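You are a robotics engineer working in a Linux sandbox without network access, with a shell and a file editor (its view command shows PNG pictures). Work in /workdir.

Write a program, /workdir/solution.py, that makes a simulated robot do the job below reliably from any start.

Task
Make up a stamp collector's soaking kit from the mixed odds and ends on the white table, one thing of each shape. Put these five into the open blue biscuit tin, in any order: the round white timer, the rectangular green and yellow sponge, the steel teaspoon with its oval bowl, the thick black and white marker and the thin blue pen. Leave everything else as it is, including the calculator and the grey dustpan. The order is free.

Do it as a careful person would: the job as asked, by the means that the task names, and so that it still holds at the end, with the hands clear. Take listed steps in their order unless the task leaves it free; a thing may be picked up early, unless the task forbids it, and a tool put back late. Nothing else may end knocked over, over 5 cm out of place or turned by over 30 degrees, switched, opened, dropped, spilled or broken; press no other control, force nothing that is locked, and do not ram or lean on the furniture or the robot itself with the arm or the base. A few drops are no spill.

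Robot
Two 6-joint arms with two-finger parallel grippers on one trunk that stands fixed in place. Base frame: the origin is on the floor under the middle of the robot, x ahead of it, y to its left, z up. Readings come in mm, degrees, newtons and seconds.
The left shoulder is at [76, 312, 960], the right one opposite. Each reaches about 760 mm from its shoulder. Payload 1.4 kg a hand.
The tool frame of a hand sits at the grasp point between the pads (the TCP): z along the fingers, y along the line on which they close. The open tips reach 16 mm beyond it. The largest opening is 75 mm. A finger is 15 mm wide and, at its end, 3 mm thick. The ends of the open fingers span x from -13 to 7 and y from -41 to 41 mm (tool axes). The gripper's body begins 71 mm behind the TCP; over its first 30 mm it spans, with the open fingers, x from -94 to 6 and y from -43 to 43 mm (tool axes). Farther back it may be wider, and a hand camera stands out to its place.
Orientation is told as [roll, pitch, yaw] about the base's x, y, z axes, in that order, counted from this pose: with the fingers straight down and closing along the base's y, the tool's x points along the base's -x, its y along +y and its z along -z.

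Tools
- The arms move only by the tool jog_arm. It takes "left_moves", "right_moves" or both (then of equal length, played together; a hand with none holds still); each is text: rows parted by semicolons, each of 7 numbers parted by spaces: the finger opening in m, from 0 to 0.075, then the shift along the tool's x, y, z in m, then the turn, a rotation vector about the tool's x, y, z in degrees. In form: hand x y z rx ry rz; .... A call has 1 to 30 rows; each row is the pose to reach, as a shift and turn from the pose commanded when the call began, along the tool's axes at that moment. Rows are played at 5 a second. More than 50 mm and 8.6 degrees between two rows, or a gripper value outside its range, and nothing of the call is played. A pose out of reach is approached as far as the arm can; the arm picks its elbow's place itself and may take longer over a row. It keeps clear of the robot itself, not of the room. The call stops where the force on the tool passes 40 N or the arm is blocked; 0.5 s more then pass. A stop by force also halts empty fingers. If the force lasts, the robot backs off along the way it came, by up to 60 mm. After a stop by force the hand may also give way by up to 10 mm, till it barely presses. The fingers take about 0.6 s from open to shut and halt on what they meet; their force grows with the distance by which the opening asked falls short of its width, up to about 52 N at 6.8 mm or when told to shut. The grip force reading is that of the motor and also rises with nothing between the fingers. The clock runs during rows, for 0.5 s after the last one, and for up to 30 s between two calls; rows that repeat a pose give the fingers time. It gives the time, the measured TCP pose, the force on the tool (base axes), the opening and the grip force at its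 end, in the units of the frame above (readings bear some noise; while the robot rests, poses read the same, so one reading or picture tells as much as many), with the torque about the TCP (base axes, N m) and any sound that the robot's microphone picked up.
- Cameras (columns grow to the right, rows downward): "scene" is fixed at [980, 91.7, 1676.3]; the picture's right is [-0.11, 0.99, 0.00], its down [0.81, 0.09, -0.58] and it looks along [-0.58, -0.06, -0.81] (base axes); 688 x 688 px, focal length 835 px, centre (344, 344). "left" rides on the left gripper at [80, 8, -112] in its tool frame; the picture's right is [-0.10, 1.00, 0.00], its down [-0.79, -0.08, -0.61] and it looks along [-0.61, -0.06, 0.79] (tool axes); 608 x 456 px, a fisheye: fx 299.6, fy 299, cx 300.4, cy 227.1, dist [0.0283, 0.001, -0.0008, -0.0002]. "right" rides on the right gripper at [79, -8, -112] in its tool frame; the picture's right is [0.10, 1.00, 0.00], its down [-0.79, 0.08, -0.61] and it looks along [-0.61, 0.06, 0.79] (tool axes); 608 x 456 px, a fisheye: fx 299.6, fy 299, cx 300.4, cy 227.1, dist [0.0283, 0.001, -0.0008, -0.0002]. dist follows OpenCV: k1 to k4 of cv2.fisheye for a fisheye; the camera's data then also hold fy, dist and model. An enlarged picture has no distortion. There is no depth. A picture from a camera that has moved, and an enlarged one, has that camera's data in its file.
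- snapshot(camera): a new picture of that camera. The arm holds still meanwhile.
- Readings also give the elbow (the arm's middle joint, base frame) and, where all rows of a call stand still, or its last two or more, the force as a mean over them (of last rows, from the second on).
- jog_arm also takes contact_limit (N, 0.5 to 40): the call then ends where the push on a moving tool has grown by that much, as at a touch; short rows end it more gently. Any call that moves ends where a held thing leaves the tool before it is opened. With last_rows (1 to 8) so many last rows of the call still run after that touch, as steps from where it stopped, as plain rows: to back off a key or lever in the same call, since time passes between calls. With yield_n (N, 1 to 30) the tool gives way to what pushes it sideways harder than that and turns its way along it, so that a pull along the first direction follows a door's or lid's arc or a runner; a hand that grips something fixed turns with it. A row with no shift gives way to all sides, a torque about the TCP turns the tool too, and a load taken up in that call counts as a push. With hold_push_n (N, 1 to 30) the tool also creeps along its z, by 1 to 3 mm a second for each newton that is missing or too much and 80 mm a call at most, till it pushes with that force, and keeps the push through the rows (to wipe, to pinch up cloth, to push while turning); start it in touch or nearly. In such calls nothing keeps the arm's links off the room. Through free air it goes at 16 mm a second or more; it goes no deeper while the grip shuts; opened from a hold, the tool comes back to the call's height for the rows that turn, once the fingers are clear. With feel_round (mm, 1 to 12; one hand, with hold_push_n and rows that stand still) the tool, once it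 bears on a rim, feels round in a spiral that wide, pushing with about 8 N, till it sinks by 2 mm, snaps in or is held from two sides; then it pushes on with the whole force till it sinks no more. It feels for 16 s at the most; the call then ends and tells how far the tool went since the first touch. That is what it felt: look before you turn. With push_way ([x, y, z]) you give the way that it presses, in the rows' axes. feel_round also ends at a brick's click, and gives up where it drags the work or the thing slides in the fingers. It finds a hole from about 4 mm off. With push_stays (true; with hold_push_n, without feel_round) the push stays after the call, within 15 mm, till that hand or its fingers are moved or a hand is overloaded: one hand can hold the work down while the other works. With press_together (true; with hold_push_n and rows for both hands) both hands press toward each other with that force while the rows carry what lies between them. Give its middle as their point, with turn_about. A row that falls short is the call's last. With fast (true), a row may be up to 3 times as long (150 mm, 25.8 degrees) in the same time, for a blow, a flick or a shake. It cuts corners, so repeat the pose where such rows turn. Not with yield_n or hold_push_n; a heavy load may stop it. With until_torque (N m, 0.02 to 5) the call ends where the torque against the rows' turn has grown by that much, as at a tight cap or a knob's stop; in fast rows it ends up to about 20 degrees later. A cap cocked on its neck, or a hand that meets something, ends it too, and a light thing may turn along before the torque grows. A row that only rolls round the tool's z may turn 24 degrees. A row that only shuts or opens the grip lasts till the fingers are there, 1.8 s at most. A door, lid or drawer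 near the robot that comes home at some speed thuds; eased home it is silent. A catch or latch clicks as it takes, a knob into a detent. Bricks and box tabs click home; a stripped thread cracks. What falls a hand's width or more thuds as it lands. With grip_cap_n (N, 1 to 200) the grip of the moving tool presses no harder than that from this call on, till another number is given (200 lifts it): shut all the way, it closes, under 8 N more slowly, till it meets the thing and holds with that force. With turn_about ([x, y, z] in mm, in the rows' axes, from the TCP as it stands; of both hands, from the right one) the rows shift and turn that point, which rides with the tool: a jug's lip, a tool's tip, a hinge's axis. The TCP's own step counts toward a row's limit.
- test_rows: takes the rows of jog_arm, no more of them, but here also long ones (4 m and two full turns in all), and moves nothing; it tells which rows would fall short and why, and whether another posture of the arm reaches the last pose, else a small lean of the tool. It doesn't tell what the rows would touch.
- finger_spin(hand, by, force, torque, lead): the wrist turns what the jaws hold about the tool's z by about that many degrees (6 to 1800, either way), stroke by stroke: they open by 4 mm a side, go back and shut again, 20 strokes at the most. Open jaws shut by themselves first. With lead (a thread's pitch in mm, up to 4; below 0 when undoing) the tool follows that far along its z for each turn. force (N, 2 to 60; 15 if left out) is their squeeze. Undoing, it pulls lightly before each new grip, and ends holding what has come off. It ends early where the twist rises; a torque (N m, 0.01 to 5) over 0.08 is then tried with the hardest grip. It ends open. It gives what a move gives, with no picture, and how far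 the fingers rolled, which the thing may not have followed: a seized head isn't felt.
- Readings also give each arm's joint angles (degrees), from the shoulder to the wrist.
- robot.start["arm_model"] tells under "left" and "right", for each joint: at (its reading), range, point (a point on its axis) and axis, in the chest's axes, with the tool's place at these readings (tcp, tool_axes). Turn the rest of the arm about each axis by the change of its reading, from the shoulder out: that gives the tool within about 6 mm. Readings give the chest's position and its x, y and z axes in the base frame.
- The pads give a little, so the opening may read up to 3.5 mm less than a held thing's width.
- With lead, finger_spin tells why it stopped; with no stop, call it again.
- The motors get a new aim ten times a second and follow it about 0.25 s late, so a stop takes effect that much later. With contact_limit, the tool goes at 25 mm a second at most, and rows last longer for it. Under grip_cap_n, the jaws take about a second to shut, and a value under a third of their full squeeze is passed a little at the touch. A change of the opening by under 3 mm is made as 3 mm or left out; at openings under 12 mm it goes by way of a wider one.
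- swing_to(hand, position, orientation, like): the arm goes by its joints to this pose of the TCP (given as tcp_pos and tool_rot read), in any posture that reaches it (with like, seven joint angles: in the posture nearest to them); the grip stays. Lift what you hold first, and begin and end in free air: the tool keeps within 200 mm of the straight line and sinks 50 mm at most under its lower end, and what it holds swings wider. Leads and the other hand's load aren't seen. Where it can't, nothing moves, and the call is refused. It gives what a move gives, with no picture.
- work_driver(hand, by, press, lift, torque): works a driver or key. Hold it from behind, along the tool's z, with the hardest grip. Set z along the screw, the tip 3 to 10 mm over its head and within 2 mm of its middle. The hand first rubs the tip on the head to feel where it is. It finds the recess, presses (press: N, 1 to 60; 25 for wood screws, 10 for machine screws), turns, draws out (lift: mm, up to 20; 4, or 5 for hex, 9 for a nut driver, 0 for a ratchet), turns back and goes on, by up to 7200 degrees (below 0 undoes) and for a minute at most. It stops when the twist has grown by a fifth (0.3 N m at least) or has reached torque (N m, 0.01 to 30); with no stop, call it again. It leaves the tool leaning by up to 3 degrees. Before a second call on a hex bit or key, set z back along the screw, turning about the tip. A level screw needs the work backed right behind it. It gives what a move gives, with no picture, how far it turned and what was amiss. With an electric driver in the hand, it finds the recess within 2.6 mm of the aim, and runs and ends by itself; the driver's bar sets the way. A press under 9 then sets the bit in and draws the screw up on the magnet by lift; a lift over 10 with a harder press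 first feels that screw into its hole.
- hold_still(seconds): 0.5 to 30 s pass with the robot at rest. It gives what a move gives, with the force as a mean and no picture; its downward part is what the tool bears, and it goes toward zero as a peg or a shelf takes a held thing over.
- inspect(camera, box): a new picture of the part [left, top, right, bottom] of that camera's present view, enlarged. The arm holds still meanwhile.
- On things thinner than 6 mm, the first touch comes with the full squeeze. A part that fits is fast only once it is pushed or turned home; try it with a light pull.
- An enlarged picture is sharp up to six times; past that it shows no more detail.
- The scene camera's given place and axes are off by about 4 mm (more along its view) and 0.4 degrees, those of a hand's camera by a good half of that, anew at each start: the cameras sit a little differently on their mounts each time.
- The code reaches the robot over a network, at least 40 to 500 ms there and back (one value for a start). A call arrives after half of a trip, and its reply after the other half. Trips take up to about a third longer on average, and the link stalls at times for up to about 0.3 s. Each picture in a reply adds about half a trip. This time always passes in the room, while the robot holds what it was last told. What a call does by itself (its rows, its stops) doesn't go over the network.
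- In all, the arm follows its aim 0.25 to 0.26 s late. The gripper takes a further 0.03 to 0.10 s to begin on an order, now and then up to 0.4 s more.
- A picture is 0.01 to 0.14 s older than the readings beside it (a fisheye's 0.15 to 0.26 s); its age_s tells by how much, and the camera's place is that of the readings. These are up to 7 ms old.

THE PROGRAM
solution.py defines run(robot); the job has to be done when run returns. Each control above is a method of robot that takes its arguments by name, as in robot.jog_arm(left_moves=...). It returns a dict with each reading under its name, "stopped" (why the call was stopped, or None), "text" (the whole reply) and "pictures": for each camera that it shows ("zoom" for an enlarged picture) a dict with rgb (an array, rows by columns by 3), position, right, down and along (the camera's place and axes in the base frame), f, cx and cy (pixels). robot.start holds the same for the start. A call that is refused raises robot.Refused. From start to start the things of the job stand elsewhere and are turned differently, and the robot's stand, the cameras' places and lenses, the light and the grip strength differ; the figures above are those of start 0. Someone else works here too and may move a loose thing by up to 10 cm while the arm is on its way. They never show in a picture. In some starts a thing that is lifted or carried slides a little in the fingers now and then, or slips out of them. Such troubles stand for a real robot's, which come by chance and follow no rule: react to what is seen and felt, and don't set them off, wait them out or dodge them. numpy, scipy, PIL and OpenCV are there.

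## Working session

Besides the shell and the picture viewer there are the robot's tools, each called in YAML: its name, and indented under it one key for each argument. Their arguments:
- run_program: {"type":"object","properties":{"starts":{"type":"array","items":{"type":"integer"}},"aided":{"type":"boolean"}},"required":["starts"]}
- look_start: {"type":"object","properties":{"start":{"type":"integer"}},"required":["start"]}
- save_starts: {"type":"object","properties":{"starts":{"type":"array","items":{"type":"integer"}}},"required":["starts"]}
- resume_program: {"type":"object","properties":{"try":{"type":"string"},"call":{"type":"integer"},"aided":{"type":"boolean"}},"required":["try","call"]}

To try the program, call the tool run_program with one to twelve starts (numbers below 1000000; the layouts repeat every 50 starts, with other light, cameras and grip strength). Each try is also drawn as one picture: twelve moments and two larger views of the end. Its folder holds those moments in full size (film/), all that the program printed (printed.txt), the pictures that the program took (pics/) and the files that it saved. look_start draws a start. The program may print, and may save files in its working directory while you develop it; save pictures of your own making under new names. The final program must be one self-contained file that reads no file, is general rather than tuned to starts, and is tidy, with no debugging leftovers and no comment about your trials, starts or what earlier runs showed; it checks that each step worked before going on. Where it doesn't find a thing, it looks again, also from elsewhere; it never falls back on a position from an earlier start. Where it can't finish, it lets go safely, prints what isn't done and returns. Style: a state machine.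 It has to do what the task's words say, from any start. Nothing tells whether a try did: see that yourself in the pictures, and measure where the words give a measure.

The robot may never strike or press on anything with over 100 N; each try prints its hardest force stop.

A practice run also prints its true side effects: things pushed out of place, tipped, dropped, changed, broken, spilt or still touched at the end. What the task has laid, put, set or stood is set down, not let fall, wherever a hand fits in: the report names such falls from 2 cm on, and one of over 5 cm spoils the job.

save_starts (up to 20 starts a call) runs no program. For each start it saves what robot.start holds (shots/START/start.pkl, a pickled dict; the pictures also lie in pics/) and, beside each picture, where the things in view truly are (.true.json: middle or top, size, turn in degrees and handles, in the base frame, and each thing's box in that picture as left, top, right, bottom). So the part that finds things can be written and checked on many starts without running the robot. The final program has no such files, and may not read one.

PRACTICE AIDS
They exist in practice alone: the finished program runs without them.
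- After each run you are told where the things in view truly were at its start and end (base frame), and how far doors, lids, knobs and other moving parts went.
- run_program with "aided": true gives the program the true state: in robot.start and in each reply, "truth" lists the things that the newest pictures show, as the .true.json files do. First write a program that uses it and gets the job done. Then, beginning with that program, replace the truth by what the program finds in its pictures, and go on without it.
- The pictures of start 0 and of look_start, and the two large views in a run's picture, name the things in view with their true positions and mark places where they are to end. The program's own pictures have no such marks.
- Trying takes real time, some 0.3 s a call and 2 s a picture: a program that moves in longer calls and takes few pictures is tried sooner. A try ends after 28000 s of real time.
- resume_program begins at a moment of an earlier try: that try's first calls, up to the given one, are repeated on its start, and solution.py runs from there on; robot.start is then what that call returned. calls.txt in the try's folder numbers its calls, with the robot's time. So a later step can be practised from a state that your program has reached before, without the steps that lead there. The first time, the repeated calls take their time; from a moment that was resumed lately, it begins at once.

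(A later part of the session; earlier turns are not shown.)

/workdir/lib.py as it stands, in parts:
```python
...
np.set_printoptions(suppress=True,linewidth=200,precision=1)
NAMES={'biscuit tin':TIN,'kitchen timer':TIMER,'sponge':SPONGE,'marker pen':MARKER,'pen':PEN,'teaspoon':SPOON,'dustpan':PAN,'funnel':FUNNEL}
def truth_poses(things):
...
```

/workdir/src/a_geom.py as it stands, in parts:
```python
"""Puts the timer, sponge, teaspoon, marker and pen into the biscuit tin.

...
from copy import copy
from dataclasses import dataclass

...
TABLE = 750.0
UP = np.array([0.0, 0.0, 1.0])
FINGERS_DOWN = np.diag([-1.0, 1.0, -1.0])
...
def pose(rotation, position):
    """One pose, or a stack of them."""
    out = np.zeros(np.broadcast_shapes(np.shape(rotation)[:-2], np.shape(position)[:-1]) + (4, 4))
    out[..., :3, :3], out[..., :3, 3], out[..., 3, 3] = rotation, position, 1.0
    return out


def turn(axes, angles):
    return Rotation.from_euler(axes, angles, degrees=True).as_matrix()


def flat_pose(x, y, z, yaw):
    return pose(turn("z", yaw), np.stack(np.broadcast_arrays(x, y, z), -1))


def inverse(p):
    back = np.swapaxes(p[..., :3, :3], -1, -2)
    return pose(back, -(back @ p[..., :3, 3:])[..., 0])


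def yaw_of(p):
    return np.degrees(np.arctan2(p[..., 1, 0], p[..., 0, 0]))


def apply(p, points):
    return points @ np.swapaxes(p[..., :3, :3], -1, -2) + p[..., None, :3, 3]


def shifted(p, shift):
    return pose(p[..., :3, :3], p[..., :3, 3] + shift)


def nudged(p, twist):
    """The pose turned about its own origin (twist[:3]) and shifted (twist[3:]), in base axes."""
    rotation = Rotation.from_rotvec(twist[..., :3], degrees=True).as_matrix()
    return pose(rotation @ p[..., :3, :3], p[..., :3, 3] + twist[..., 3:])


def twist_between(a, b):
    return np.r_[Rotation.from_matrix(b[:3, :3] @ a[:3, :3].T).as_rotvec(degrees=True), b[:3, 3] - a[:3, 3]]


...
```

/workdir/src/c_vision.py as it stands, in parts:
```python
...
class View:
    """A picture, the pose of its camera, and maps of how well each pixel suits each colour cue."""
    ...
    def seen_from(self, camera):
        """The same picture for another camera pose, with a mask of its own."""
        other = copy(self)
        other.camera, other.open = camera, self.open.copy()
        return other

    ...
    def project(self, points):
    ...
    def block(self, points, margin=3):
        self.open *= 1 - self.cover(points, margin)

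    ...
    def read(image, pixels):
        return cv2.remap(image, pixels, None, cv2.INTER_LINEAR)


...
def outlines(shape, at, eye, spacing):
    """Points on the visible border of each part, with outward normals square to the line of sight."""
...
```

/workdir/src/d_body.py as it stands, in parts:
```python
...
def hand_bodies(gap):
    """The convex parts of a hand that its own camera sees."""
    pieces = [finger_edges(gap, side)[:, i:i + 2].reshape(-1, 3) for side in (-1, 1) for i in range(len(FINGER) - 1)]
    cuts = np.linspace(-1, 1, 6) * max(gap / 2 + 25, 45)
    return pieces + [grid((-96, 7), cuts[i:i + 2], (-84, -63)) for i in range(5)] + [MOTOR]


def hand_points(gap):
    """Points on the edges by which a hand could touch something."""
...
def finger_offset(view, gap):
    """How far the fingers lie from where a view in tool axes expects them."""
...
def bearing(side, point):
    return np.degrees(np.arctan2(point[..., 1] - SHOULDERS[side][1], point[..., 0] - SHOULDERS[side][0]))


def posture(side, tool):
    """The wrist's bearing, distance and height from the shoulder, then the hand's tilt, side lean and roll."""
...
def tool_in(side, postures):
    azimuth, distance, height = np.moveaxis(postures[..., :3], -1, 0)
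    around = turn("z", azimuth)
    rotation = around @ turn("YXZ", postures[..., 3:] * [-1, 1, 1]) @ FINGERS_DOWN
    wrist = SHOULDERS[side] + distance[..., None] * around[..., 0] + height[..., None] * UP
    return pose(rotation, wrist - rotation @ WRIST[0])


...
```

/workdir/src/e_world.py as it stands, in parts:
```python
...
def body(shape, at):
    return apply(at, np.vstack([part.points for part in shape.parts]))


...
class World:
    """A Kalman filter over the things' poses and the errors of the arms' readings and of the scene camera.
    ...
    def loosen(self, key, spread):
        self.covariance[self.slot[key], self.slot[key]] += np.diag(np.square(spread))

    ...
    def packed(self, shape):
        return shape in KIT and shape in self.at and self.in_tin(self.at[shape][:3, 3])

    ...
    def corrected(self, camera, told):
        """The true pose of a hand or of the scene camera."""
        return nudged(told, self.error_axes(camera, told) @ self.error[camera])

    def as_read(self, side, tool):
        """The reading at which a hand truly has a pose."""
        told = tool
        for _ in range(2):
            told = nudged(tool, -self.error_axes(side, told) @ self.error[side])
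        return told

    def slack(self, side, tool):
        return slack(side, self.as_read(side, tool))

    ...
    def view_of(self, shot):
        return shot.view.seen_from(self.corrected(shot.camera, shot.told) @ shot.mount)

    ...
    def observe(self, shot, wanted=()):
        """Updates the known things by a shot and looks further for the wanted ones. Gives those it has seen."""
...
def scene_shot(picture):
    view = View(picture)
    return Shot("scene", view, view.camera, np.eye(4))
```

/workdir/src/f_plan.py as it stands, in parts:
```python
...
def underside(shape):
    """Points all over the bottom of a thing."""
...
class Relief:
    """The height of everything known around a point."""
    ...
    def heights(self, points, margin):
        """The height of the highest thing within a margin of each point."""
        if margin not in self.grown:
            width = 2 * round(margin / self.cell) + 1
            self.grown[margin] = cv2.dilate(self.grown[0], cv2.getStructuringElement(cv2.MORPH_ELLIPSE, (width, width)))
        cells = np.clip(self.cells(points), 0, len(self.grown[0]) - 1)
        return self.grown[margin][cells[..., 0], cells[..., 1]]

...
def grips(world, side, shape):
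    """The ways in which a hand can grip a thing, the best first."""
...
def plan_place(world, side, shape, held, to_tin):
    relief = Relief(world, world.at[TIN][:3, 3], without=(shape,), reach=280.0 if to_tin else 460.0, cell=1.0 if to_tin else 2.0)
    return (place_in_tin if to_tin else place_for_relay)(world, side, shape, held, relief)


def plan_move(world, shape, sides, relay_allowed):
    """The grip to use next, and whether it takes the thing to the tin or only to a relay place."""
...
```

View /workdir/pics/m.png

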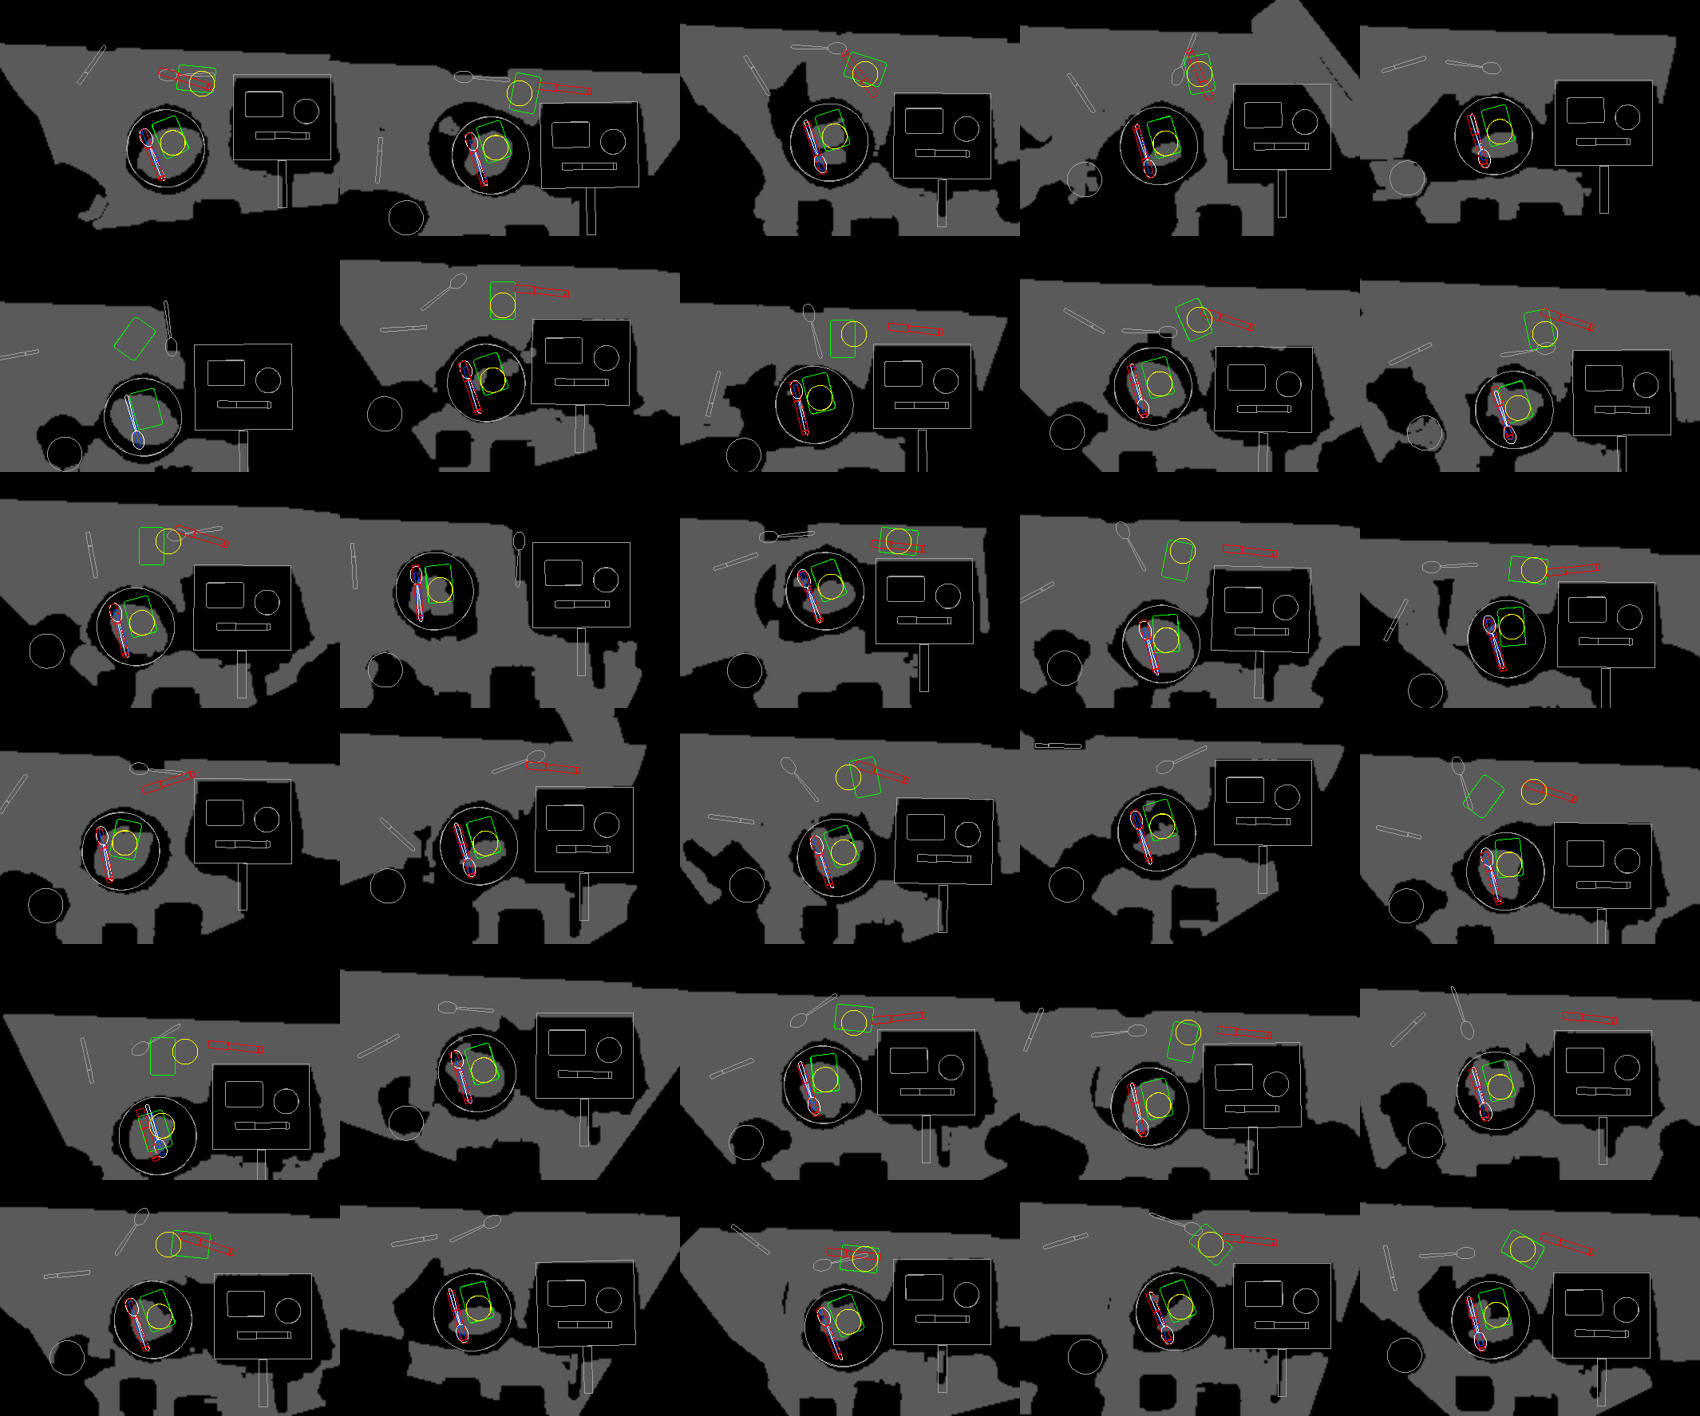

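```bash
cd /workdir && sed -i 's/^from dataclasses import dataclass/from dataclasses import dataclass\nfrom enum import Enum, auto/' src/a_geom.py && cat > src/g_arm.py <<'EOF'
# ---------------------------------------------------------------- moving an arm

PARKED = {"left": np.array([40.0, 300, 230, 10, 0, 0]), "right": np.array([-40.0, 300, 230, 10, 0, 0])}
ROWS_PER_CALL = 24
HELD_SPREAD = np.array([2.0, 8, 2, 6, 1, 6])


class Trouble(Exception):
    """A step didn't work."""


class Arm:
    """One arm with its gripper and camera. Moves are counted from where it is read to be, so its lag cancels."""

    def __init__(self, robot, side, world):
        self.robot, self.side, self.world = robot, side, world
        self.opening = FULL_OPENING
        self.load, self.held = None, None  # the thing in the hand, and its pose in tool axes
        self.parked = side == "left"
        self.note(robot.start)
        view = View(robot.start["pictures"][side])
        mount = inverse(self.reading) @ view.camera
        self.mount = shifted(mount, -finger_offset(view.seen_from(mount), self.gap))

    def note(self, reply):
        self.reading = pose(turn("xyz", reply[f"{self.side}_tool_rot"]) @ FINGERS_DOWN, reply[f"{self.side}_tcp_pos"])
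        self.gap = reply[f"{self.side}_finger_gap"]

    @property
    def tool(self):
        return self.world.corrected(self.side, self.reading)

    def points(self):
        """Points on the hand and on what it holds, in tool axes."""
        hand = hand_points(max(self.gap, self.opening))
        return np.vstack([hand, apply(self.held, underside(self.load))]) if self.load else hand

    # -- seeing

    def look(self, wanted=(), picture=None):
        """Updates the world and the pose of the held thing by the hand's camera. Gives the things that it has seen."""
        picture = picture or self.robot.snapshot(camera=self.side)["pictures"][self.side]
        view = View(picture).seen_from(self.mount)
        for part in hand_bodies(self.gap):
            view.block(part)
        if self.load:
            self.find_load(view)
            view.block(body(self.load, self.held))
        return self.world.observe(Shot(self.side, view, self.reading, self.mount), wanted)

    def find_load(self, view):
        guesses = [nudged(self.held, np.r_[np.zeros(3), slide * self.held[:3, 0]]) for slide in (0, -10, 10)]
        best = max((fit(view, self.load, guess, HELD_SPREAD) for guess in guesses), key=lambda s: s.match)
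        if best.match > 0.8 * self.load.sure and best.shown > 0.2:
            self.held = best.pose

    # -- moving

    def play(self, path, **options):
        """Plays a chain of readings that begins with the present one."""
        self.parked = False
        for first in range(0, len(path) - 1, ROWS_PER_CALL):
            steps = inverse(path[first]) @ path[first + 1:first + 1 + ROWS_PER_CALL]
            rows = np.c_[np.full(len(steps), self.opening / 1000), steps[:, :3, 3] / 1000,
                         Rotation.from_matrix(steps[:, :3, :3]).as_rotvec(degrees=True)]
            text = ";".join(" ".join(f"{value:.5f}" for value in row) for row in rows)
            reply = self.robot.jog_arm(**{f"{self.side}_moves": text}, **options)
            self.note(reply)
            if reply["stopped"]:
                raise Trouble(f"the {self.side} arm was stopped: {reply['stopped']}")

    def follow(self, postures, step):
        """Goes through postures in rows of about a step's length, drawing in those that are out of reach."""
        for _ in range(3):
            postures[:, 1] -= np.clip(3 - slack(self.side, tool_in(self.side, postures)), 0, 15) * (postures[:, 1] > 350)
        postures = np.vstack([posture(self.side, self.reading), postures])
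        tools = tool_in(self.side, postures)
        turns = np.degrees(Rotation.from_matrix((inverse(tools[:-1]) @ tools[1:])[:, :3, :3]).magnitude())
        turns = np.maximum(turns, abs(np.diff(postures[:, [0, 3, 4, 5]], axis=0)).max(1))
        lengths = np.linalg.norm(np.diff(tools[:, :3, 3], axis=0), axis=1)
        run = np.r_[0, np.cumsum(np.maximum(lengths / step, turns / 6.5) + 1e-6)]
        rows = np.linspace(0, run[-1], int(run[-1]) + 2)
        self.play(tool_in(self.side, np.stack([np.interp(rows, run, column) for column in postures.T], 1)))
        self.world.loosen(self.side, ERROR_PER_MOVE * min(1.0, np.sqrt(lengths.sum() / 80)))

    def posture_for(self, tool):
        return posture(self.side, self.world.as_read(self.side, tool))

    def glide(self, tool, step=20.0):
        self.follow(self.posture_for(tool)[None], step)

    def rise(self, height):
        """Straight up until the TCP is at a height."""
        goal = shifted(self.tool, (height - self.tool[2, 3]) * UP)
        for _ in range(4):
            if self.tool[2, 3] < height - 6:
                self.glide(goal)

    def travel(self, goal):
        """Goes to a pose, over all that lies between."""
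        relief = Relief(self.world, (self.tool[:3, 3] + goal[:3, 3]) / 2, reach=600.0, cell=3.0)
        postures = np.linspace(posture(self.side, self.reading), self.posture_for(goal), 25)
        points = apply(self.world.corrected(self.side, tool_in(self.side, postures)), self.points())
        lifts = np.maximum(np.maximum(relief.heights(points, 18), TABLE) + 22 - points[..., 2], 0).max(-1)
        lifts = np.max([np.pad(lifts, 2)[i:i + len(lifts)] for i in range(5)], axis=0)
        self.rise(self.tool[2, 3] + lifts[0])
        postures[:, 2] += lifts
        postures[0] = posture(self.side, self.reading)
        self.follow(postures[1:], 28.0 if self.load else 38.0)
        for _ in range(3):
            miss = twist_between(self.tool, goal)
            if np.linalg.norm(miss[3:]) > 9 or np.linalg.norm(miss[:3]) > 3:
                self.glide(goal)

    def hover_over(self, tool, clearance):
        """The pose above another from which the hand can come straight down to it."""
        relief = Relief(self.world, tool[:3, 3], reach=300.0, cell=2.0)
        points = apply(tool, self.points())
        lift = (np.maximum(relief.heights(points, 22), TABLE) - points[..., 2]).max()
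        return shifted(tool, (max(lift, 0.0) + clearance) * UP)

    def lower(self, goal, overrun):
        """Comes down to a pose in steps, and by overrun beyond it, until it touches. Gives its height above the pose."""
        moving, missing = False, 0.0
        for _ in range(24):
            before = self.tool[2, 3] - goal[2, 3]
            if before < 1.0 - overrun:
                break
            step = min(max(before / 2.5, 4.0), 16.0, max(before + overrun, 2.0))
            self.glide(shifted(goal, (before - step) * UP), 10.0)
            gained = before - (self.tool[2, 3] - goal[2, 3])
            missing = missing + step - gained if gained < 0.5 * step else 0.0
            moving = moving or not missing
            if missing > (5.0 if before < 8 else 12.0) + (0.0 if moving else 18.0):
                break
        return self.tool[2, 3] - goal[2, 3]

    def set_fingers(self, opening, **options):
        self.opening = opening
        self.play(np.array([self.reading] * 3), **options)

    def park(self):
        if not self.parked:
            self.travel(self.world.corrected(self.side, tool_in(self.side, PARKED[self.side])))
            self.parked = True
EOF
cat > src/h_job.py <<'EOF'
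# ---------------------------------------------------------------- the job

MOST_FAILURES = 6


class State(Enum):
    SURVEY = auto()
    CHOOSE = auto()
    SEARCH = auto()
    APPROACH = auto()
    GRIP = auto()
    CARRY = auto()
    SET_DOWN = auto()
    RECOVER = auto()
    INSPECT = auto()
    FINISH = auto()
    DONE = auto()


class Job:
    """The state machine. Each state is the method of its name, which gives the next state."""

    def __init__(self, robot):
        self.robot, self.world = robot, World()
        self.arms = {side: Arm(robot, side, self.world) for side in SHOULDERS}
        self.failures, self.relays, self.inspections = Counter(), Counter(), 0
        self.thing = self.arm = self.chosen_grip = self.place = None
        self.to_tin = True

    def run(self):
        state = State.SURVEY
        while state is not State.DONE:
            try:
                state = getattr(self, state.name.lower())()
            except (Trouble, self.robot.Refused) as trouble:
                print(f"{state.name.lower()}, {self.thing.name}: {trouble}")
                self.failures[self.thing] += 1
                state = State.RECOVER if sum(self.failures.values()) < 4 * MOST_FAILURES else State.DONE

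    # -- helpers

    def unknown(self):
        return [shape for shape in SHAPES if shape not in self.world.at and all(arm.load is not shape for arm in self.arms.values())]

    def take_arm(self, side):
        for other in self.arms.values():
            if other.side != side:
                other.park()
        self.arm = self.arms[side]

    def scene_look(self, wanted):
        return self.world.observe(scene_shot(self.robot.snapshot(camera="scene")["pictures"]["scene"]), wanted)

    def check_load(self):
        width = HANDLING[self.thing].width
        if not max(0.6 * width - 3, 0.8) < self.arm.gap < 1.1 * width + 6:
            raise Trouble(f"the fingers stand at {self.arm.gap:.0f} mm, so they don't hold it")

    # -- states

    def survey(self):
        pictures = self.robot.start["pictures"]
        self.world.observe(scene_shot(pictures["scene"]), [shape for shape in SHAPES if shape is not SPOON])
        for side in ("right", "left"):
            self.arms[side].look(self.unknown(), pictures[side])
        return State.CHOOSE

    def choose(self):
        pending = [thing for thing in KIT if not self.world.packed(thing) and self.failures[thing] < MOST_FAILURES]
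        if not pending:
            return State.INSPECT
        self.thing = min(pending, key=lambda thing: self.failures[thing] // 3)
        if self.thing not in self.world.at or TIN not in self.world.at:
            return State.SEARCH
        move = plan_move(self.world, self.thing, tuple(self.arms), self.relays[self.thing] <= self.failures[self.thing])
        if move is None:
            raise Trouble("no way to grip it and to lay it down")
        self.chosen_grip, self.to_tin = move
        self.take_arm(self.chosen_grip.side)
        return State.APPROACH

    def search(self):
        needed = (TIN, self.thing)
        for side, azimuth, distance in (("right", 30, 330), ("right", 0, 330), ("right", 50, 400), ("left", -20, 380), ("left", -50, 400)):
            self.take_arm(side)
            self.arm.travel(tool_in(side, np.array([azimuth, distance, 170, 5, 0, 0.0])))
            self.arm.look(self.unknown())
            if all(shape in self.world.at for shape in needed):
                return State.CHOOSE
            self.scene_look(self.unknown())
            if all(shape in self.world.at for shape in needed):
                return State.CHOOSE
        raise Trouble("not found")

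    def approach(self):
        arm, thing = self.arm, self.thing
        for _ in range(4):
            hover = arm.hover_over(self.chosen_grip.tool, 26.0)
            arm.travel(hover)
            if thing not in arm.look([thing]):
                del self.world.at[thing]
                raise Trouble("not where it was")
            alike = [grip for grip in grips(self.world, arm.side, thing) if np.allclose(grip.held, self.chosen_grip.held)]
            if not alike:
                return State.CHOOSE
            before = self.chosen_grip
            self.chosen_grip = min(alike, key=lambda grip: grip.cost + np.linalg.norm(twist_between(grip.tool, before.tool)[:3]) / 8)
            if self.chosen_grip.cost > before.cost + 4:
                return State.CHOOSE
            miss = twist_between(arm.tool, self.chosen_grip.tool)
            if np.linalg.norm(miss[3:5]) < 22 and np.linalg.norm(miss[:3]) < 8:
                return State.GRIP
        raise Trouble("the hand doesn't settle over it")

    def grip(self):
        arm, thing, handling = self.arm, self.thing, HANDLING[self.thing]
        height = arm.tool[2, 3]
        arm.opening = handling.opening
        left_over = arm.lower(self.chosen_grip.tool, 0.0 if handling.tips else 4.0)
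        if left_over > 9:
            raise Trouble(f"the hand stopped {left_over:.0f} mm short")
        arm.set_fingers(0.0, grip_cap_n=handling.force)
        self.check_load()
        arm.load, arm.held = thing, self.chosen_grip.held
        del self.world.at[thing]
        arm.rise(height)
        self.check_load()
        arm.look()
        return State.CARRY

    def carry(self):
        arm = self.arm
        for looks in range(4):
            self.place = plan_place(self.world, arm.side, self.thing, arm.held, self.to_tin)
            if not np.isfinite(self.place.cost):
                raise Trouble("no place for it")
            miss = twist_between(arm.tool, self.place.tool)
            if looks and np.linalg.norm(miss[3:5]) < 25 and np.linalg.norm(miss[:3]) < 15:
                return State.SET_DOWN
            arm.travel(arm.hover_over(self.place.tool, 24.0))
            self.check_load()
            arm.look([TIN] if self.to_tin else ())
        raise Trouble("the hand doesn't settle over its place")

    def set_down(self):
        arm, thing = self.arm, self.thing
        height = arm.tool[2, 3]
        left_over = arm.lower(self.place.tool, 7.0 if self.place.fall < 3 else 0.0)
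        self.check_load()
        if left_over > 18:
            raise Trouble(f"it met something {left_over:.0f} mm above its place")
        at = arm.tool @ arm.held
        arm.set_fingers(min(HANDLING[thing].width + 12, FULL_OPENING))
        arm.load = None
        self.world.put(thing, flat_pose(*at[:2, 3], self.place.at[2, 3] - self.place.fall, yaw_of(at)), JUST_LAID)
        arm.rise(height)
        arm.set_fingers(FULL_OPENING)
        arm.look()
        self.relays[thing] += not self.to_tin
        return State.CHOOSE

    def recover(self):
        arm = self.arm
        if arm:
            arm.load = None
            arm.set_fingers(FULL_OPENING)
            arm.rise(TABLE + 150)
            arm.look([self.thing])
        return State.CHOOSE

    def inspect(self):
        for arm in self.arms.values():
            arm.park()
        self.scene_look(())
        return State.FINISH

    def finish(self):
        missing = [thing.name for thing in KIT if not self.world.packed(thing)]
        print("Not in the tin: " + ", ".join(missing) if missing else "All five things are in the tin.")
        return State.DONE


def run(robot):
    Job(robot).run()
EOF
cat > debug.py <<'EOF'


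# ================= development wrapper (not part of the final program)
import time as _time, traceback as _tb, pickle as _pk
np.set_printoptions(suppress=True, linewidth=200, precision=1)
_out = None; _job = None; _truth = {}; _n = [0]; _shots = []
def _log(*a): print(*a, file=_out, flush=True)
_NAMES={'biscuit tin':TIN,'kitchen timer':TIMER,'sponge':SPONGE,'marker pen':MARKER,'pen':PEN,'teaspoon':SPOON}
class _Robot:
    def __init__(s, r): s.r = r; s.start = r.start; s.Refused = r.Refused
    def __getattr__(s, name):
        def call(**kw):
            rep = getattr(s.r, name)(**kw); _n[0] += 1
            for t in rep.get('truth') or []:
                if t['name'] in _NAMES and 'centre' in t: _truth[_NAMES[t['name']]] = t
            s.last = rep
            if rep.get('stopped'): _log('   STOP', rep['stopped'], '|', rep['text'][:400].replace('\n',' '))
            elif 'sound' in rep.get('text','') or 'heard' in rep.get('text',''): _log('   SOUND', [l for l in rep['text'].split('\n') if 'sound' in l or 'heard' in l])
            return rep
        return call
def _wrap(cls, name, after=None, before=None):
    f = getattr(cls, name)
    def g(self, *a, **k):
        m = before(self, *a, **k) if before else None
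        r = f(self, *a, **k)
        if after: after(self, r, m, *a, **k)
        return r
    setattr(cls, name, g)
for _s in State:
    if _s is not State.DONE:
        _wrap(Job, _s.name.lower(), before=lambda j, _s=_s: _log(f'[{_n[0]}] {_s.name} {j.thing.name if j.thing else ""}'))
def _desc(side, tool): return 'xyz %s post %s slack %.0f' % (tool[:3,3].round(), posture(side, tool)[3:].round(), _job.world.slack(side, tool))
_wrap(Job, 'choose', after=lambda j, r, m: _log('   grip', j.thing.name, j.chosen_grip.side, 'cost %.1f' % j.chosen_grip.cost, 'tin' if j.to_tin else 'relay', _desc(j.arm.side, j.chosen_grip.tool), 'bank %.0f' % np.degrees(np.arcsin(j.chosen_grip.tool[2,1]))) if r is State.APPROACH else None)
def _after_carry(j, r, m):
    if r is State.SET_DOWN:
        c=j.world.at[TIN][:3,3]; q=apply(inverse(flat_pose(*c[:2],754,bearing('right',c))),j.place.at[None,:3,3])[0]
        _log('   place cost %.1f fall %.0f' % (j.place.cost, j.place.fall), q.round() if j.to_tin else '', _desc(j.arm.side, j.place.tool))
_wrap(Job, 'carry', after=_after_carry)
_steps = []
def _after_lower(a, r, m, goal, over):
    d = twist_between(goal, a.tool)
    _log('   lower', ' '.join(_steps), '-> left %.1f' % r, 'lat(tool)', goal[:3,:3].T @ np.r_[d[3:5],0], 'rot', goal[:3,:3].T @ d[:3], 'F', a.robot.last.get(a.side+'_force'))
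_wrap(Arm, 'lower', after=_after_lower, before=lambda a, *r: _steps.clear())
_wrap(Arm, 'glide', before=lambda a, tool, *r: a.tool[2,3], after=lambda a, r, m, tool, *x: _steps.append('%.0f/%.0f' % (m - a.tool[2,3], m - tool[2,3])))
_wrap(Arm, 'set_fingers', after=lambda a, r, m, o, **k: _log('   fingers', o, '->', a.gap, 'force', a.robot.last.get(a.side+'_finger_force'), 'moved', twist_between(m, a.tool)[3:]), before=lambda a, *r, **k: a.tool)
_fits = []
_fit0 = fit
def fit(view, shape, guess, spread):
    s = _fit0(view, shape, guess, spread); _fits.append((shape, s.match, s.shown)); return s
def _after_load(a, r, m, view):
    _log('   held', twist_between(m, a.held), 'match %.2f shown %.2f' % max(f[1:] for f in _fits), 'gap', a.gap)
_wrap(Arm, 'find_load', before=lambda a, v: (_fits.clear(), a.held.copy())[1], after=_after_load)
def _before_obs(w, shot, wanted=()):
    _fits.clear()
    arm = _job.arms.get(shot.camera) if _job else None
    _shots.append(dict(camera=shot.camera, picture=shot.view.picture, told=shot.told, mount=shot.mount, open=shot.view.open > .5, wanted=[s.name for s in wanted],
        at={k.name: v.copy() for k, v in w.at.items()}, error={k: v.copy() for k, v in w.error.items()}, cov=w.covariance.copy(), bare=w.bare.copy(),
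        load=arm.load.name if arm and arm.load else None, held=arm.held if arm else None, gap=arm.gap if arm else None, truth={k.name: v for k, v in _truth.items()}))
def _after_obs(w, seen, m, shot, wanted=()):
    best = {}
    for s, mt, sh in _fits: best[s] = max(best.get(s, (0, 0)), (mt, sh))
    _log('   look#%d' % (len(_shots)-1), shot.camera, ' '.join(('+' if s in seen else '-') + s.name[:4] + '%.2f/%.1f' % b for s, b in best.items()), 'err', w.error[shot.camera])
    v = w.view_of(shot); im = v.picture['rgb'].copy(); im[v.open < .5] //= 2
    arm = _job.arms.get(shot.camera)
    todo = [(s, at, (0,255,0) if s in seen else (255,0,0)) for s, at in w.at.items()] + ([(arm.load, arm.tool @ arm.held, (255,255,0))] if arm and arm.load else [])
    for s, at, col in todo:
        for o in outlines(s, at, v.eye, 3.0):
            for x, y in np.clip(v.project(o.points), -9, 2000): cv2.circle(im, (int(round(x)), int(round(y))), 0, col, -1)
    cv2.putText(im, str(len(_shots)-1), (4, 20), 0, .7, (255,255,0), 2)
    cv2.imwrite('look%03d.jpg' % (len(_shots)-1), im[..., ::-1], [1, 92])
_wrap(World, 'observe', before=_before_obs, after=_after_obs)
_print = print
def run(robot):
    global _out, _job, print
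    _out = open('out.txt', 'w'); _truth.clear(); _shots.clear(); _n[0] = 0; t0 = _time.process_time()
    def print(*a, **k):
        _print(*a, **k)
        if 'file' not in k: _print('!!', *a, file=_out, flush=True)
    _job = None
    try:
        _job = Job(_Robot(robot)); _job.run()
    except Exception:
        print(_tb.format_exc()[-1200:])
    _log('cpu %.0f s, calls %d' % (_time.process_time() - t0, _n[0]))
    _pk.dump(_shots, open('shots.pkl', 'wb'))
EOF
cat > build.sh <<'EOF'
#!/bin/bash
cd /workdir; cat src/[a-z]_*.py > solution.py
[ "$1" = final ] || cat debug.py >> solution.py
python3 -c "import ast;ast.parse(open('solution.py').read())"
EOF
chmod +x build.sh; ./build.sh; df -h /workdir | tail -1
```

```text
/dev/vda        252G  1.8G   80G   3% /
```

run_program:
  starts: [0]

```text
start 0: the program ran to its end; ended at 436 s after 281 calls; force stops 0; side effects: none; picture: runs/007_start0/film.png
truly, at the start (base frame, mm): kitchen timer middle [510.0, 280.0, 771.0], turned -90.0 degrees; biscuit tin top [603.0, -73.0, 754.0], turned -7.0 degrees; sponge middle [493.0, 175.0, 770.0]; marker pen middle [570.0, 220.0, 763.0], turned -90.0 degrees; teaspoon middle [418.0, -23.0, 757.0], turned -89.0 degrees; pen middle [396.0, -262.0, 755.0], turned -35.0 degrees; dial middle [510.0, 280.0, 802.0], turned to 0.0 degrees (shut 0.0, open 355.0); biscuit tin middle [603.0, -73.0, 792.0], turned -7.0 degrees
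truly, at the end (base frame, mm): kitchen timer middle [580.0, -56.0, 807.0], turned -76.0 degrees; biscuit tin top [603.0, -73.0, 754.0], turned -7.0 degrees; sponge middle [579.0, -62.0, 774.0]; marker pen middle [626.0, -124.0, 764.0], turned -152.0 degrees; teaspoon middle [620.0, -106.0, 761.0], turned -159.0 degrees; pen middle [613.0, -84.0, 759.0], turned 9.0 degrees
truly, parts that move: dial turns from 0 (shut) to 355 (open) degrees: 0 at the start, 0 to 0 on the way, 0 at the end
grip, sponge: the fingers stand at 34 mm, so they don't hold it
All five things are in the tin.
```

```bash
cd /workdir && cut -c1-230 runs/007_start0/out.txt
```

```text
[0] SURVEY 
   look#0 scene +bisc0.77/1.0 +spon0.99/1.0 +time0.99/1.0 +mark0.91/1.0 +pen0.91/1.0 +dust0.55/1.0 -jar 0.40/0.5 err [-0.2 -0.4  0.  -0.3 -0.  -2.9]
   look#1 right +bisc0.85/0.7 +spon0.99/0.6 +time0.99/0.9 +pen0.96/1.0 -teas0.51/1.0 err [-3.7  2.6 -0.8  1.9 -3.7 -4.2]
   look#2 left +spon0.98/0.8 +dust0.94/0.3 -jar 0.43/1.0 -teas0.71/1.0 err [ 0.9 -2.5 -1.4  1.6  2.5 -0.5]
[0] CHOOSE 
   grip pen right cost 0.3 tin xyz [ 393. -260.  767.] post [ 20. -20. -43.] slack 99 bank 0
[0] APPROACH pen
   look#3 right -bisc0.76/0.6 +pen0.97/0.9 err [-3.7  2.6 -0.9  1.3 -5.3 -1.7]
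   look#4 right +bisc0.99/0.5 +pen0.95/1.0 err [-2.9  1.9 -0.9 -2.2 -7.3 -0.2]
[4] GRIP pen
   lower 10/10 6/6 4/4 0/4 2/4 0/4 0/4 -> left 1.8 lat(tool) [-1.6  2.7  0.8] rot [-0.6 -0.5  0. ] F [-0.2, 0.1, 7.1]
   fingers 0.0 -> 8.8 force 36.2 moved [-2.3 -3.3 -0.4]
   held [-0.1  5.4  0.1  6.9 -0.2 -6.5] match 0.96 shown 0.60 gap 8.8
   look#5 right +bisc0.90/0.7 err [-2.9  2.  -0.9 -2.9 -7.3 -1.4]
[15] CARRY pen
   held [ 0.2 -2.3  0.2 -2.4  0.2  3.9] match 0.94 shown 0.57 gap 8.8
   look#6 right +bisc0.86/0.5 +spon0.53/0.4 +mark0.57/0.9 +dust0.77/0.6 err [-2.4  2.4 -2.1 -5.3 -4.7 -7. ]
   place cost 2.5 fall 0 [  2. -34.   0.] xyz [ 616. -106.  770.] post [31.  2.  3.] slack 32
[18] SET_DOWN pen
   lower 20/16 19/16 14/16 10/16 18/16 12/9 4/4 1/4 1/4 -> left 2.6 lat(tool) [-3.1 -1.   1.9] rot [ 0.1 -1.   0.1] F [0.4, 0.3, 2.8]
   fingers 22 -> 22.0 force 0.1 moved [-0.2 -0.  -0.1]
   fingers 75.0 -> 74.9 force 0.0 moved [2.4 1.1 7.4]
   look#7 right +bisc0.99/0.5 +spon0.66/0.4 +mark0.54/1.0 +pen0.89/0.7 +dust0.78/0.6 err [-2.1  2.6 -1.9 -5.8 -2.8 -8.2]
[33] CHOOSE pen
[33] SEARCH teaspoon
   look#8 right +bisc0.87/0.4 +jar 0.41/0.8 -teas0.55/1.0 err [-2.7  2.  -2.  -5.2 -3.8 -5.9]
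   look#9 scene +bisc0.76/1.0 +spon0.99/1.0 +time0.98/1.0 +mark0.91/1.0 +pen0.94/1.0 +dust0.57/1.0 +jar 0.41/0.5 +teas0.55/1.0 err [-0.5 -0.4 -0.2 -7.2 -0.5 -3.2]
[36] CHOOSE teaspoon
   grip teaspoon right cost 0.5 tin xyz [420. -30. 767.] post [16. 24. 55.] slack 122 bank 0
[36] APPROACH teaspoon
   look#10 right +bisc0.72/0.4 +spon0.53/0.4 +dust0.87/0.6 +teas0.47/1.0 err [-3.1  2.6 -1.4 -4.4 -7.6 -8.8]
[38] GRIP teaspoon
   lower 12/16 12/14 10/9 4/5 6/4 2/4 0/3 -0/2 0/2 -> left -1.8 lat(tool) [-0.9 -2.1  0.5] rot [ 0.4 -0.3 -0.5] F [-0.7, -1.7, 2.8]
   fingers 0.0 -> 5.0 force 32.1 moved [-0.1  0.9  0. ]
   held [ 0.5  0.4  0.7 -4.3  0.4  6.3] match 0.64 shown 0.56 gap 4.9
   look#11 right +bisc0.78/0.4 +spon0.58/0.7 -mark0.38/1.0 +dust0.79/0.6 err [-3.4  3.1 -1.7 -6.7 -8.9 -9.7]
[51] CARRY teaspoon
   held [0. 0. 0. 0. 0. 0.] match 0.08 shown 0.70 gap 4.9
   look#12 right +bisc0.82/0.6 +spon0.75/0.7 +time0.89/0.4 +mark0.59/1.0 +pen0.95/0.8 +dust0.78/0.7 +jar 0.33/0.7 err [-2.2  3.1 -1.7 -8.7 -3.2 -9. ]
   place cost 2.9 fall 0 [  2. -34.  12.] xyz [ 605. -113.  786.] post [28.  2.  3.] slack 30
[54] SET_DOWN teaspoon
   lower 25/16 25/16 14/16 10/14 2/10 10/9 3/5 6/4 4/4 4/4 3/3 -> left -6.8 lat(tool) [ 0.1  0.1 -0. ] rot [-0.   0.1 -0.3] F [-12.4, -3.1, 1.3]
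   fingers 17 -> 16.9 force 0.1 moved [1.6 0.4 0.6]
   fingers 75.0 -> 75.1 force 0.0 moved [0.3 0.1 4. ]
   look#13 right +bisc0.86/0.6 +spon0.70/0.6 +time0.93/0.4 +mark0.51/1.0 -pen0.10/0.9 +dust0.79/0.7 +jar 0.37/0.8 -teas0.23/0.8 err [-2.2  2.8 -2.  -8.4 -4.2 -7.3]
[69] CHOOSE teaspoon
   grip sponge right cost 3.8 tin xyz [488. 164. 777.] post [35. 23. 42.] slack 9 bank -8
[69] APPROACH sponge
   look#14 right +spon0.84/1.0 +time0.82/0.8 +mark0.73/1.0 +dust0.66/0.7 err [ -2.    3.7  -2.  -11.8  -7.4 -15.7]
[71] GRIP sponge
   lower 19/16 10/13 15/9 6/4 -0/2 -1/2 -> left 2.2 lat(tool) [-0.3 -0.5  0.3] rot [ 0.1 -0.1  0. ] F [-7.1, -6.7, 0.6]
   fingers 0.0 -> 35.5 force 8.7 moved [2.7 2.3 1.3]
!! grip, sponge: the fingers stand at 34 mm, so they don't hold it
[80] RECOVER sponge
   fingers 75.0 -> 74.9 force 0.1 moved [-1.2  0.6 -0.1]
   look#15 right +time0.89/1.0 +mark0.91/0.8 +dust0.75/0.7 -spon0.99/0.4 err [ -2.    4.1  -2.1 -12.3  -7.7 -18.7]
[84] CHOOSE sponge
[84] SEARCH sponge
   look#16 right -bisc0.84/0.6 +mark0.86/0.5 +jar 0.51/1.0 -spon0.86/0.3 err [ -3.    1.2  -0.8 -14.3  -5.  -13.5]
   look#17 scene +bisc0.76/1.0 +time0.99/1.0 +mark0.91/1.0 -pen0.00/1.0 +dust0.58/1.0 +jar 0.40/0.5 -teas0.32/0.9 +spon1.00/1.0 err [ -0.4  -0.3  -0.2 -10.9  -3.4  -4.5]
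[87] CHOOSE sponge
   grip sponge left cost 0.5 relay xyz [488. 164. 773.] post [  4. -15. -74.] slack 77 bank 0
[88] APPROACH sponge
   look#18 left +spon1.00/1.0 +mark0.82/0.5 +dust0.97/0.4 err [ 1.3 -2.7 -1.6  2.9 -7.1  0. ]
[90] GRIP sponge
   lower 16/16 13/16 12/12 8/7 4/4 2/4 4/3 -> left -0.5 lat(tool) [ 0.3 -0.1 -0.1] rot [0.1 0.1 0. ] F [-0.5, 1.2, 1.7]
   fingers 0.0 -> 40.3 force 9.2 moved [-1.  -0.  -0.8]
   held [ 1.4 -1.7 -1.2 -2.1  0.2  5.6] match 0.72 shown 0.76 gap 39.1
   look#19 left +bisc0.79/0.4 +mark0.88/0.6 -jar 0.06/0.4 err [ 0.8 -3.2 -1.4  0.7 -6.9 -0.9]
[101] CARRY sponge
   held [ 0.7 -0.2 -0.4 -0.3 -0.   0.3] match 0.74 shown 0.75 gap 39.1
   look#20 left +bisc0.84/0.7 +jar 0.35/1.0 err [ 1.5 -3.2 -1.8  2.3 -6.6 -0.4]
   place cost 0.8 fall 0  xyz [427.   7. 775.] post [ 10. -11. -57.] slack 64
[104] SET_DOWN sponge
   lower 10/10 5/6 5/4 4/4 4/4 2/4 1/2 0/2 1/2 -> left -6.7 lat(tool) [-0.4  0.9  0.1] rot [-0.2 -0.2  0.1] F [-2.1, 2.1, 3.4]
   fingers 74 -> 74.0 force 0.1 moved [ 2.2 -0.3 -1.1]
   fingers 75.0 -> 74.2 force 0.2 moved [ 0.  -0.  -0.1]
   look#21 left +bisc0.90/0.5 +spon1.00/0.9 +jar 0.30/1.0 err [ 1.8 -3.3 -1.9  2.4 -6.5 -1.6]
[118] CHOOSE sponge
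   grip sponge right cost 1.2 tin xyz [427.  23. 769.] post [25. 24. 41.] slack 107 bank 0
[120] APPROACH sponge
   look#22 right +spon0.99/0.6 +time0.97/1.0 +mark0.64/0.4 +dust0.73/0.8 err [ -2.2   3.6  -0.8  -1.8 -11.4 -11.4]
[123] GRIP sponge
   lower 28/16 3/14 12/13 9/8 3/4 4/4 4/4 -> left 0.1 lat(tool) [-0.2  0.2  0.1] rot [ 0.2 -0.1 -0.2] F [-0.3, -0.7, 1.5]
   fingers 0.0 -> 36.9 force 8.5 moved [1.  0.9 0.5]
   held [-0.2 -1.1 -0.   2.9  0.1  5.6] match 0.85 shown 0.87 gap 35.5
   look#23 right +mark0.47/1.0 +dust0.62/0.7 err [ -2.2   3.4  -1.3  -4.9 -10.3 -12. ]
[134] CARRY sponge
   held [ 0.2 -0.6  0.5 -0.3 -0.  -0.4] match 0.83 shown 0.86 gap 35.5
   look#24 right +time0.92/0.7 +mark0.86/1.0 -pen0.00/0.4 +dust0.64/0.7 -jar 0.17/0.4 -teas0.08/0.5 -bisc0.88/0.3 err [-1.5  3.3 -2.  -6.9 -3.  -9. ]
   place cost 2.9 fall 6 [-18.  22.   6.] xyz [594. -54. 784.] post [32. -2. -2.] slack 39
[137] SET_DOWN sponge
   lower 19/16 14/16 16/16 16/16 17/16 12/10 0/5 6/4 6/4 -> left -0.0 lat(tool) [ 1.5  0.6 -1. ] rot [0.  0.4 0.2] F [-2.6, -1.4, 1.6]
   fingers 74 -> 74.5 force 0.0 moved [ 0.3 -0.5 -0.3]
   fingers 75.0 -> 74.5 force 0.0 moved [-0.3  0.4 -0.2]
   look#25 right +bisc0.94/0.5 +spon1.00/0.5 +time0.94/0.7 +mark0.84/1.0 -pen0.05/0.7 +dust0.66/0.7 +jar 0.20/0.4 -teas0.09/0.8 err [ -1.7   2.9  -2.   -6.9  -2.5 -10.8]
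[151] CHOOSE sponge
   grip marker left cost 0.7 relay xyz [569. 219. 771.] post [ 10.  -8. -79.] slack 33 bank 8
[152] APPROACH marker
   look#26 left +time0.91/1.0 +mark0.95/1.0 +dust0.85/0.8 err [ 1.8 -3.4 -1.8 -0.8 -5.6  2. ]
[155] GRIP marker
   lower 21/16 12/16 16/16 14/14 10/8 3/4 5/4 3/4 0/4 0/3 -> left -0.8 lat(tool) [ 0.6 -0.9 -0.2] rot [ 0.2  0.1 -0. ] F [-2.4, 0.2, 3.4]
   fingers 0.0 -> 16.0 force 24.4 moved [ 3.5 -0.4 -1. ]
   held [ 0.3  1.6 -0.1  3.6  0.3  0.1] match 0.93 shown 0.66 gap 16.0
   look#27 left +time0.91/1.0 +dust0.84/0.8 err [ 1.5 -3.5 -1.9 -1.6 -7.7  3.2]
[169] CARRY marker
   held [ 0.2 -0.   0.1  0.1  0.  -0.2] match 0.86 shown 0.65 gap 16.0
   look#28 left +bisc0.89/0.6 +time0.97/0.7 +dust0.83/0.4 err [ 1.2 -2.9 -1.9  0.9 -8.9 -1.6]
   held [ 0.1  0.   0.2  0.1 -0.1 -0.1] match 0.81 shown 0.65 gap 15.8
   look#29 left +bisc0.79/0.6 err [ 1.5 -3.1 -1.8  3.4 -7.3 -1.8]
   place cost 0.6 fall 0  xyz [427. -28. 767.] post [  5. -10. -64.] slack 31
[175] SET_DOWN marker
   lower 7/9 0/6 5/6 4/4 3/4 3/4 0/4 -0/4 -> left -0.4 lat(tool) [-0.   0.1  0. ] rot [-0.2  0.2 -0.1] F [-4.4, 3.3, 4.7]
   fingers 29 -> 29.0 force 0.1 moved [ 1.3 -0.5 -1.3]
   fingers 75.0 -> 75.1 force 0.1 moved [0.  0.3 0.4]
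   look#30 left +bisc0.81/0.5 +mark0.91/1.0 err [ 1.7 -3.2 -2.   3.4 -8.5 -2.1]
[189] CHOOSE marker
   grip marker right cost 0.3 tin xyz [427. -30. 767.] post [23. 17. 35.] slack 138 bank 0
[190] APPROACH marker
   look#31 right +bisc0.85/0.5 +time0.92/0.8 +mark0.73/1.0 +dust0.81/0.4 err [-2.4  3.4 -1.8 -5.9 -7.  -8.1]
[193] GRIP marker
   lower 13/13 9/8 4/5 5/4 3/4 0/3 0/3 -> left -1.1 lat(tool) [-0.2 -0.5  0.1] rot [-0. -0.  0.] F [-0.8, 0.6, 5.2]
   fingers 0.0 -> 15.7 force 25.5 moved [-1.2  1.1 -0.2]
   held [ 0.1  0.8  0.2  1.9  0.  -0.6] match 0.98 shown 0.65 gap 15.7
   look#32 right +bisc0.88/0.6 +dust0.85/0.5 err [-2.4  3.2 -1.8 -6.8 -8.3 -9.3]
[204] CARRY marker
   held [-0.   0.1 -0.   0.2 -0.  -0. ] match 0.91 shown 0.65 gap 15.7
   look#33 right +bisc0.81/0.5 +spon0.99/0.6 +time0.93/0.5 -pen0.00/0.5 +dust0.76/0.6 +jar 0.30/0.7 -teas0.04/0.4 err [-1.8  3.1 -1.9 -7.6 -2.6 -8.5]
   place cost 5.2 fall 7 [  2. -38.  24.] xyz [ 614. -112.  795.] post [29.  2.  4.] slack 24
[208] SET_DOWN marker
   lower 29/16 12/16 16/14 4/8 2/6 3/6 4/4 -0/4 10/4 -> left -2.5 lat(tool) [ 2.8  1.9 -1.5] rot [-0.3  0.7  0.1] F [-0.6, -0.3, 0.2]
   fingers 29 -> 28.6 force 0.0 moved [ 1.2 -0.8 -0.2]
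   fingers 75.0 -> 75.1 force 0.1 moved [-1.5 -0.6 -0.2]
   look#34 right +bisc0.72/0.6 +spon1.00/0.8 +time0.99/0.4 +mark0.90/0.8 -pen0.04/0.9 +dust0.76/0.6 +jar 0.32/0.7 -teas0.25/0.5 err [-1.9  3.  -2.1 -7.  -2.5 -8.8]
[221] CHOOSE marker
   grip timer left cost 0.0 relay xyz [509. 278. 776.] post [16.  0.  0.] slack 91 bank 0
[222] APPROACH timer
   look#35 left +bisc0.94/0.7 +time0.93/1.0 +dust0.81/0.8 err [ 0.8 -2.4 -1.8  1.4 -3.1  1.2]
[224] GRIP timer
   lower 12/16 16/16 14/16 15/16 13/13 8/8 3/4 5/4 4/2 -> left -1.5 lat(tool) [ 2.   0.1 -0.6] rot [-0.   0.4  0. ] F [-3.2, 0.1, 1.1]
   fingers 0.0 -> 61.4 force 25.6 moved [0.1 0.  0. ]
   held [ 0.3 -1.2 -0.1 -5.5  0.1  3.1] match 0.96 shown 0.61 gap 61.4
   look#36 left +bisc0.94/0.7 -mark0.00/0.2 +dust1.00/0.4 err [ 0.9 -1.8 -1.7  1.4 -2.2  1.5]
[237] CARRY timer
   held [-0.3 -0.6  0.1 -1.   0.1  0.8] match 0.66 shown 0.60 gap 61.4
   look#37 left +dust0.96/0.4 +jar 0.35/1.0 err [ 0.8 -2.1 -2.2  2.8 -6.8  0.5]
   place cost 0.4 fall 0  xyz [419.   0. 775.] post [ 9. 11. 51.] slack 64
[240] SET_DOWN timer
   lower 4/9 9/7 5/4 3/4 2/4 0/4 0/4 -> left -1.5 lat(tool) [-0.6 -1.2  0.2] rot [ 0.3 -0.1  0. ] F [3.0, -3.0, 3.4]
   fingers 74 -> 74.3 force 0.1 moved [ 1.  -1.  -0.3]
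   fingers 75.0 -> 74.3 force 0.1 moved [-0.1 -0.1 -0.1]
   look#38 left +time0.83/0.9 +dust0.91/0.4 +jar 0.39/0.8 err [ 0.8 -2.3 -2.2  2.8 -8.2  0.6]
[252] CHOOSE timer
   grip timer right cost 0.2 tin xyz [423.  -4. 773.] post [28.  0.  0.] slack 141 bank 0
[254] APPROACH timer
   look#39 right +bisc0.85/0.8 +time0.83/1.0 +dust0.73/0.9 err [-2.1  2.9 -2.6 -4.9 -8.5 -7.7]
[256] GRIP timer
   lower 11/16 16/16 16/16 16/16 11/10 5/6 3/4 4/4 5/2 -> left -3.8 lat(tool) [ 1.7  0.2 -0.9] rot [-0.   0.3 -0.1] F [-1.7, -1.4, 1.8]
   fingers 0.0 -> 61.2 force 25.8 moved [0.4 1.3 0.1]
   held [-0.1 -0.6  0.  -3.4  0.1 -1. ] match 0.75 shown 0.59 gap 61.2
   look#40 right +bisc0.84/0.8 -mark0.77/0.3 err [-1.9  2.8 -2.7 -5.3 -8.8 -8.8]
[269] CARRY timer
   held [-0.  -1.2 -0.  -2.1 -0.1  1.4] match 0.87 shown 0.59 gap 61.2
   look#41 right +bisc0.59/0.6 +spon0.98/0.5 +mark0.56/0.8 -pen0.06/0.9 +dust0.80/0.5 -teas0.01/1.0 err [-2.1  3.1 -1.9 -6.4 -5.1 -8.5]
   place cost 4.1 fall 0 [-14.  26.  43.] xyz [571. -64. 818.] post [26.  4.  9.] slack 31
[272] SET_DOWN timer
   lower 30/10 -2/3 -> left -1.8 lat(tool) [-1.8 -0.4  0.9] rot [ 0.3 -0.7 -0.1] F [12.1, 6.1, -1.9]
   fingers 74 -> 74.2 force 0.1 moved [2.1 0.5 2.7]
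   fingers 75.0 -> 74.2 force 0.3 moved [ 0.1 -0.1 -0.2]
   look#42 right +bisc0.65/0.7 +spon0.94/0.5 +time0.74/0.9 +mark0.56/0.8 -pen0.06/0.9 +dust0.95/0.4 -teas0.00/0.8 err [-2.2  3.2 -2.4 -5.8 -4.4 -7.7]
[278] CHOOSE timer
[278] INSPECT timer
   look#43 scene +bisc0.78/1.0 +spon0.91/0.7 +time0.84/1.0 +mark0.70/0.9 -pen0.16/1.0 +dust0.56/1.0 +jar 0.40/0.5 -teas0.13/0.8 err [-0.5 -0.3 -0.9 -3.7 -6.1 -4.1]
[281] FINISH timer
!! All five things are in the tin.
cpu 33 s, calls 281
```

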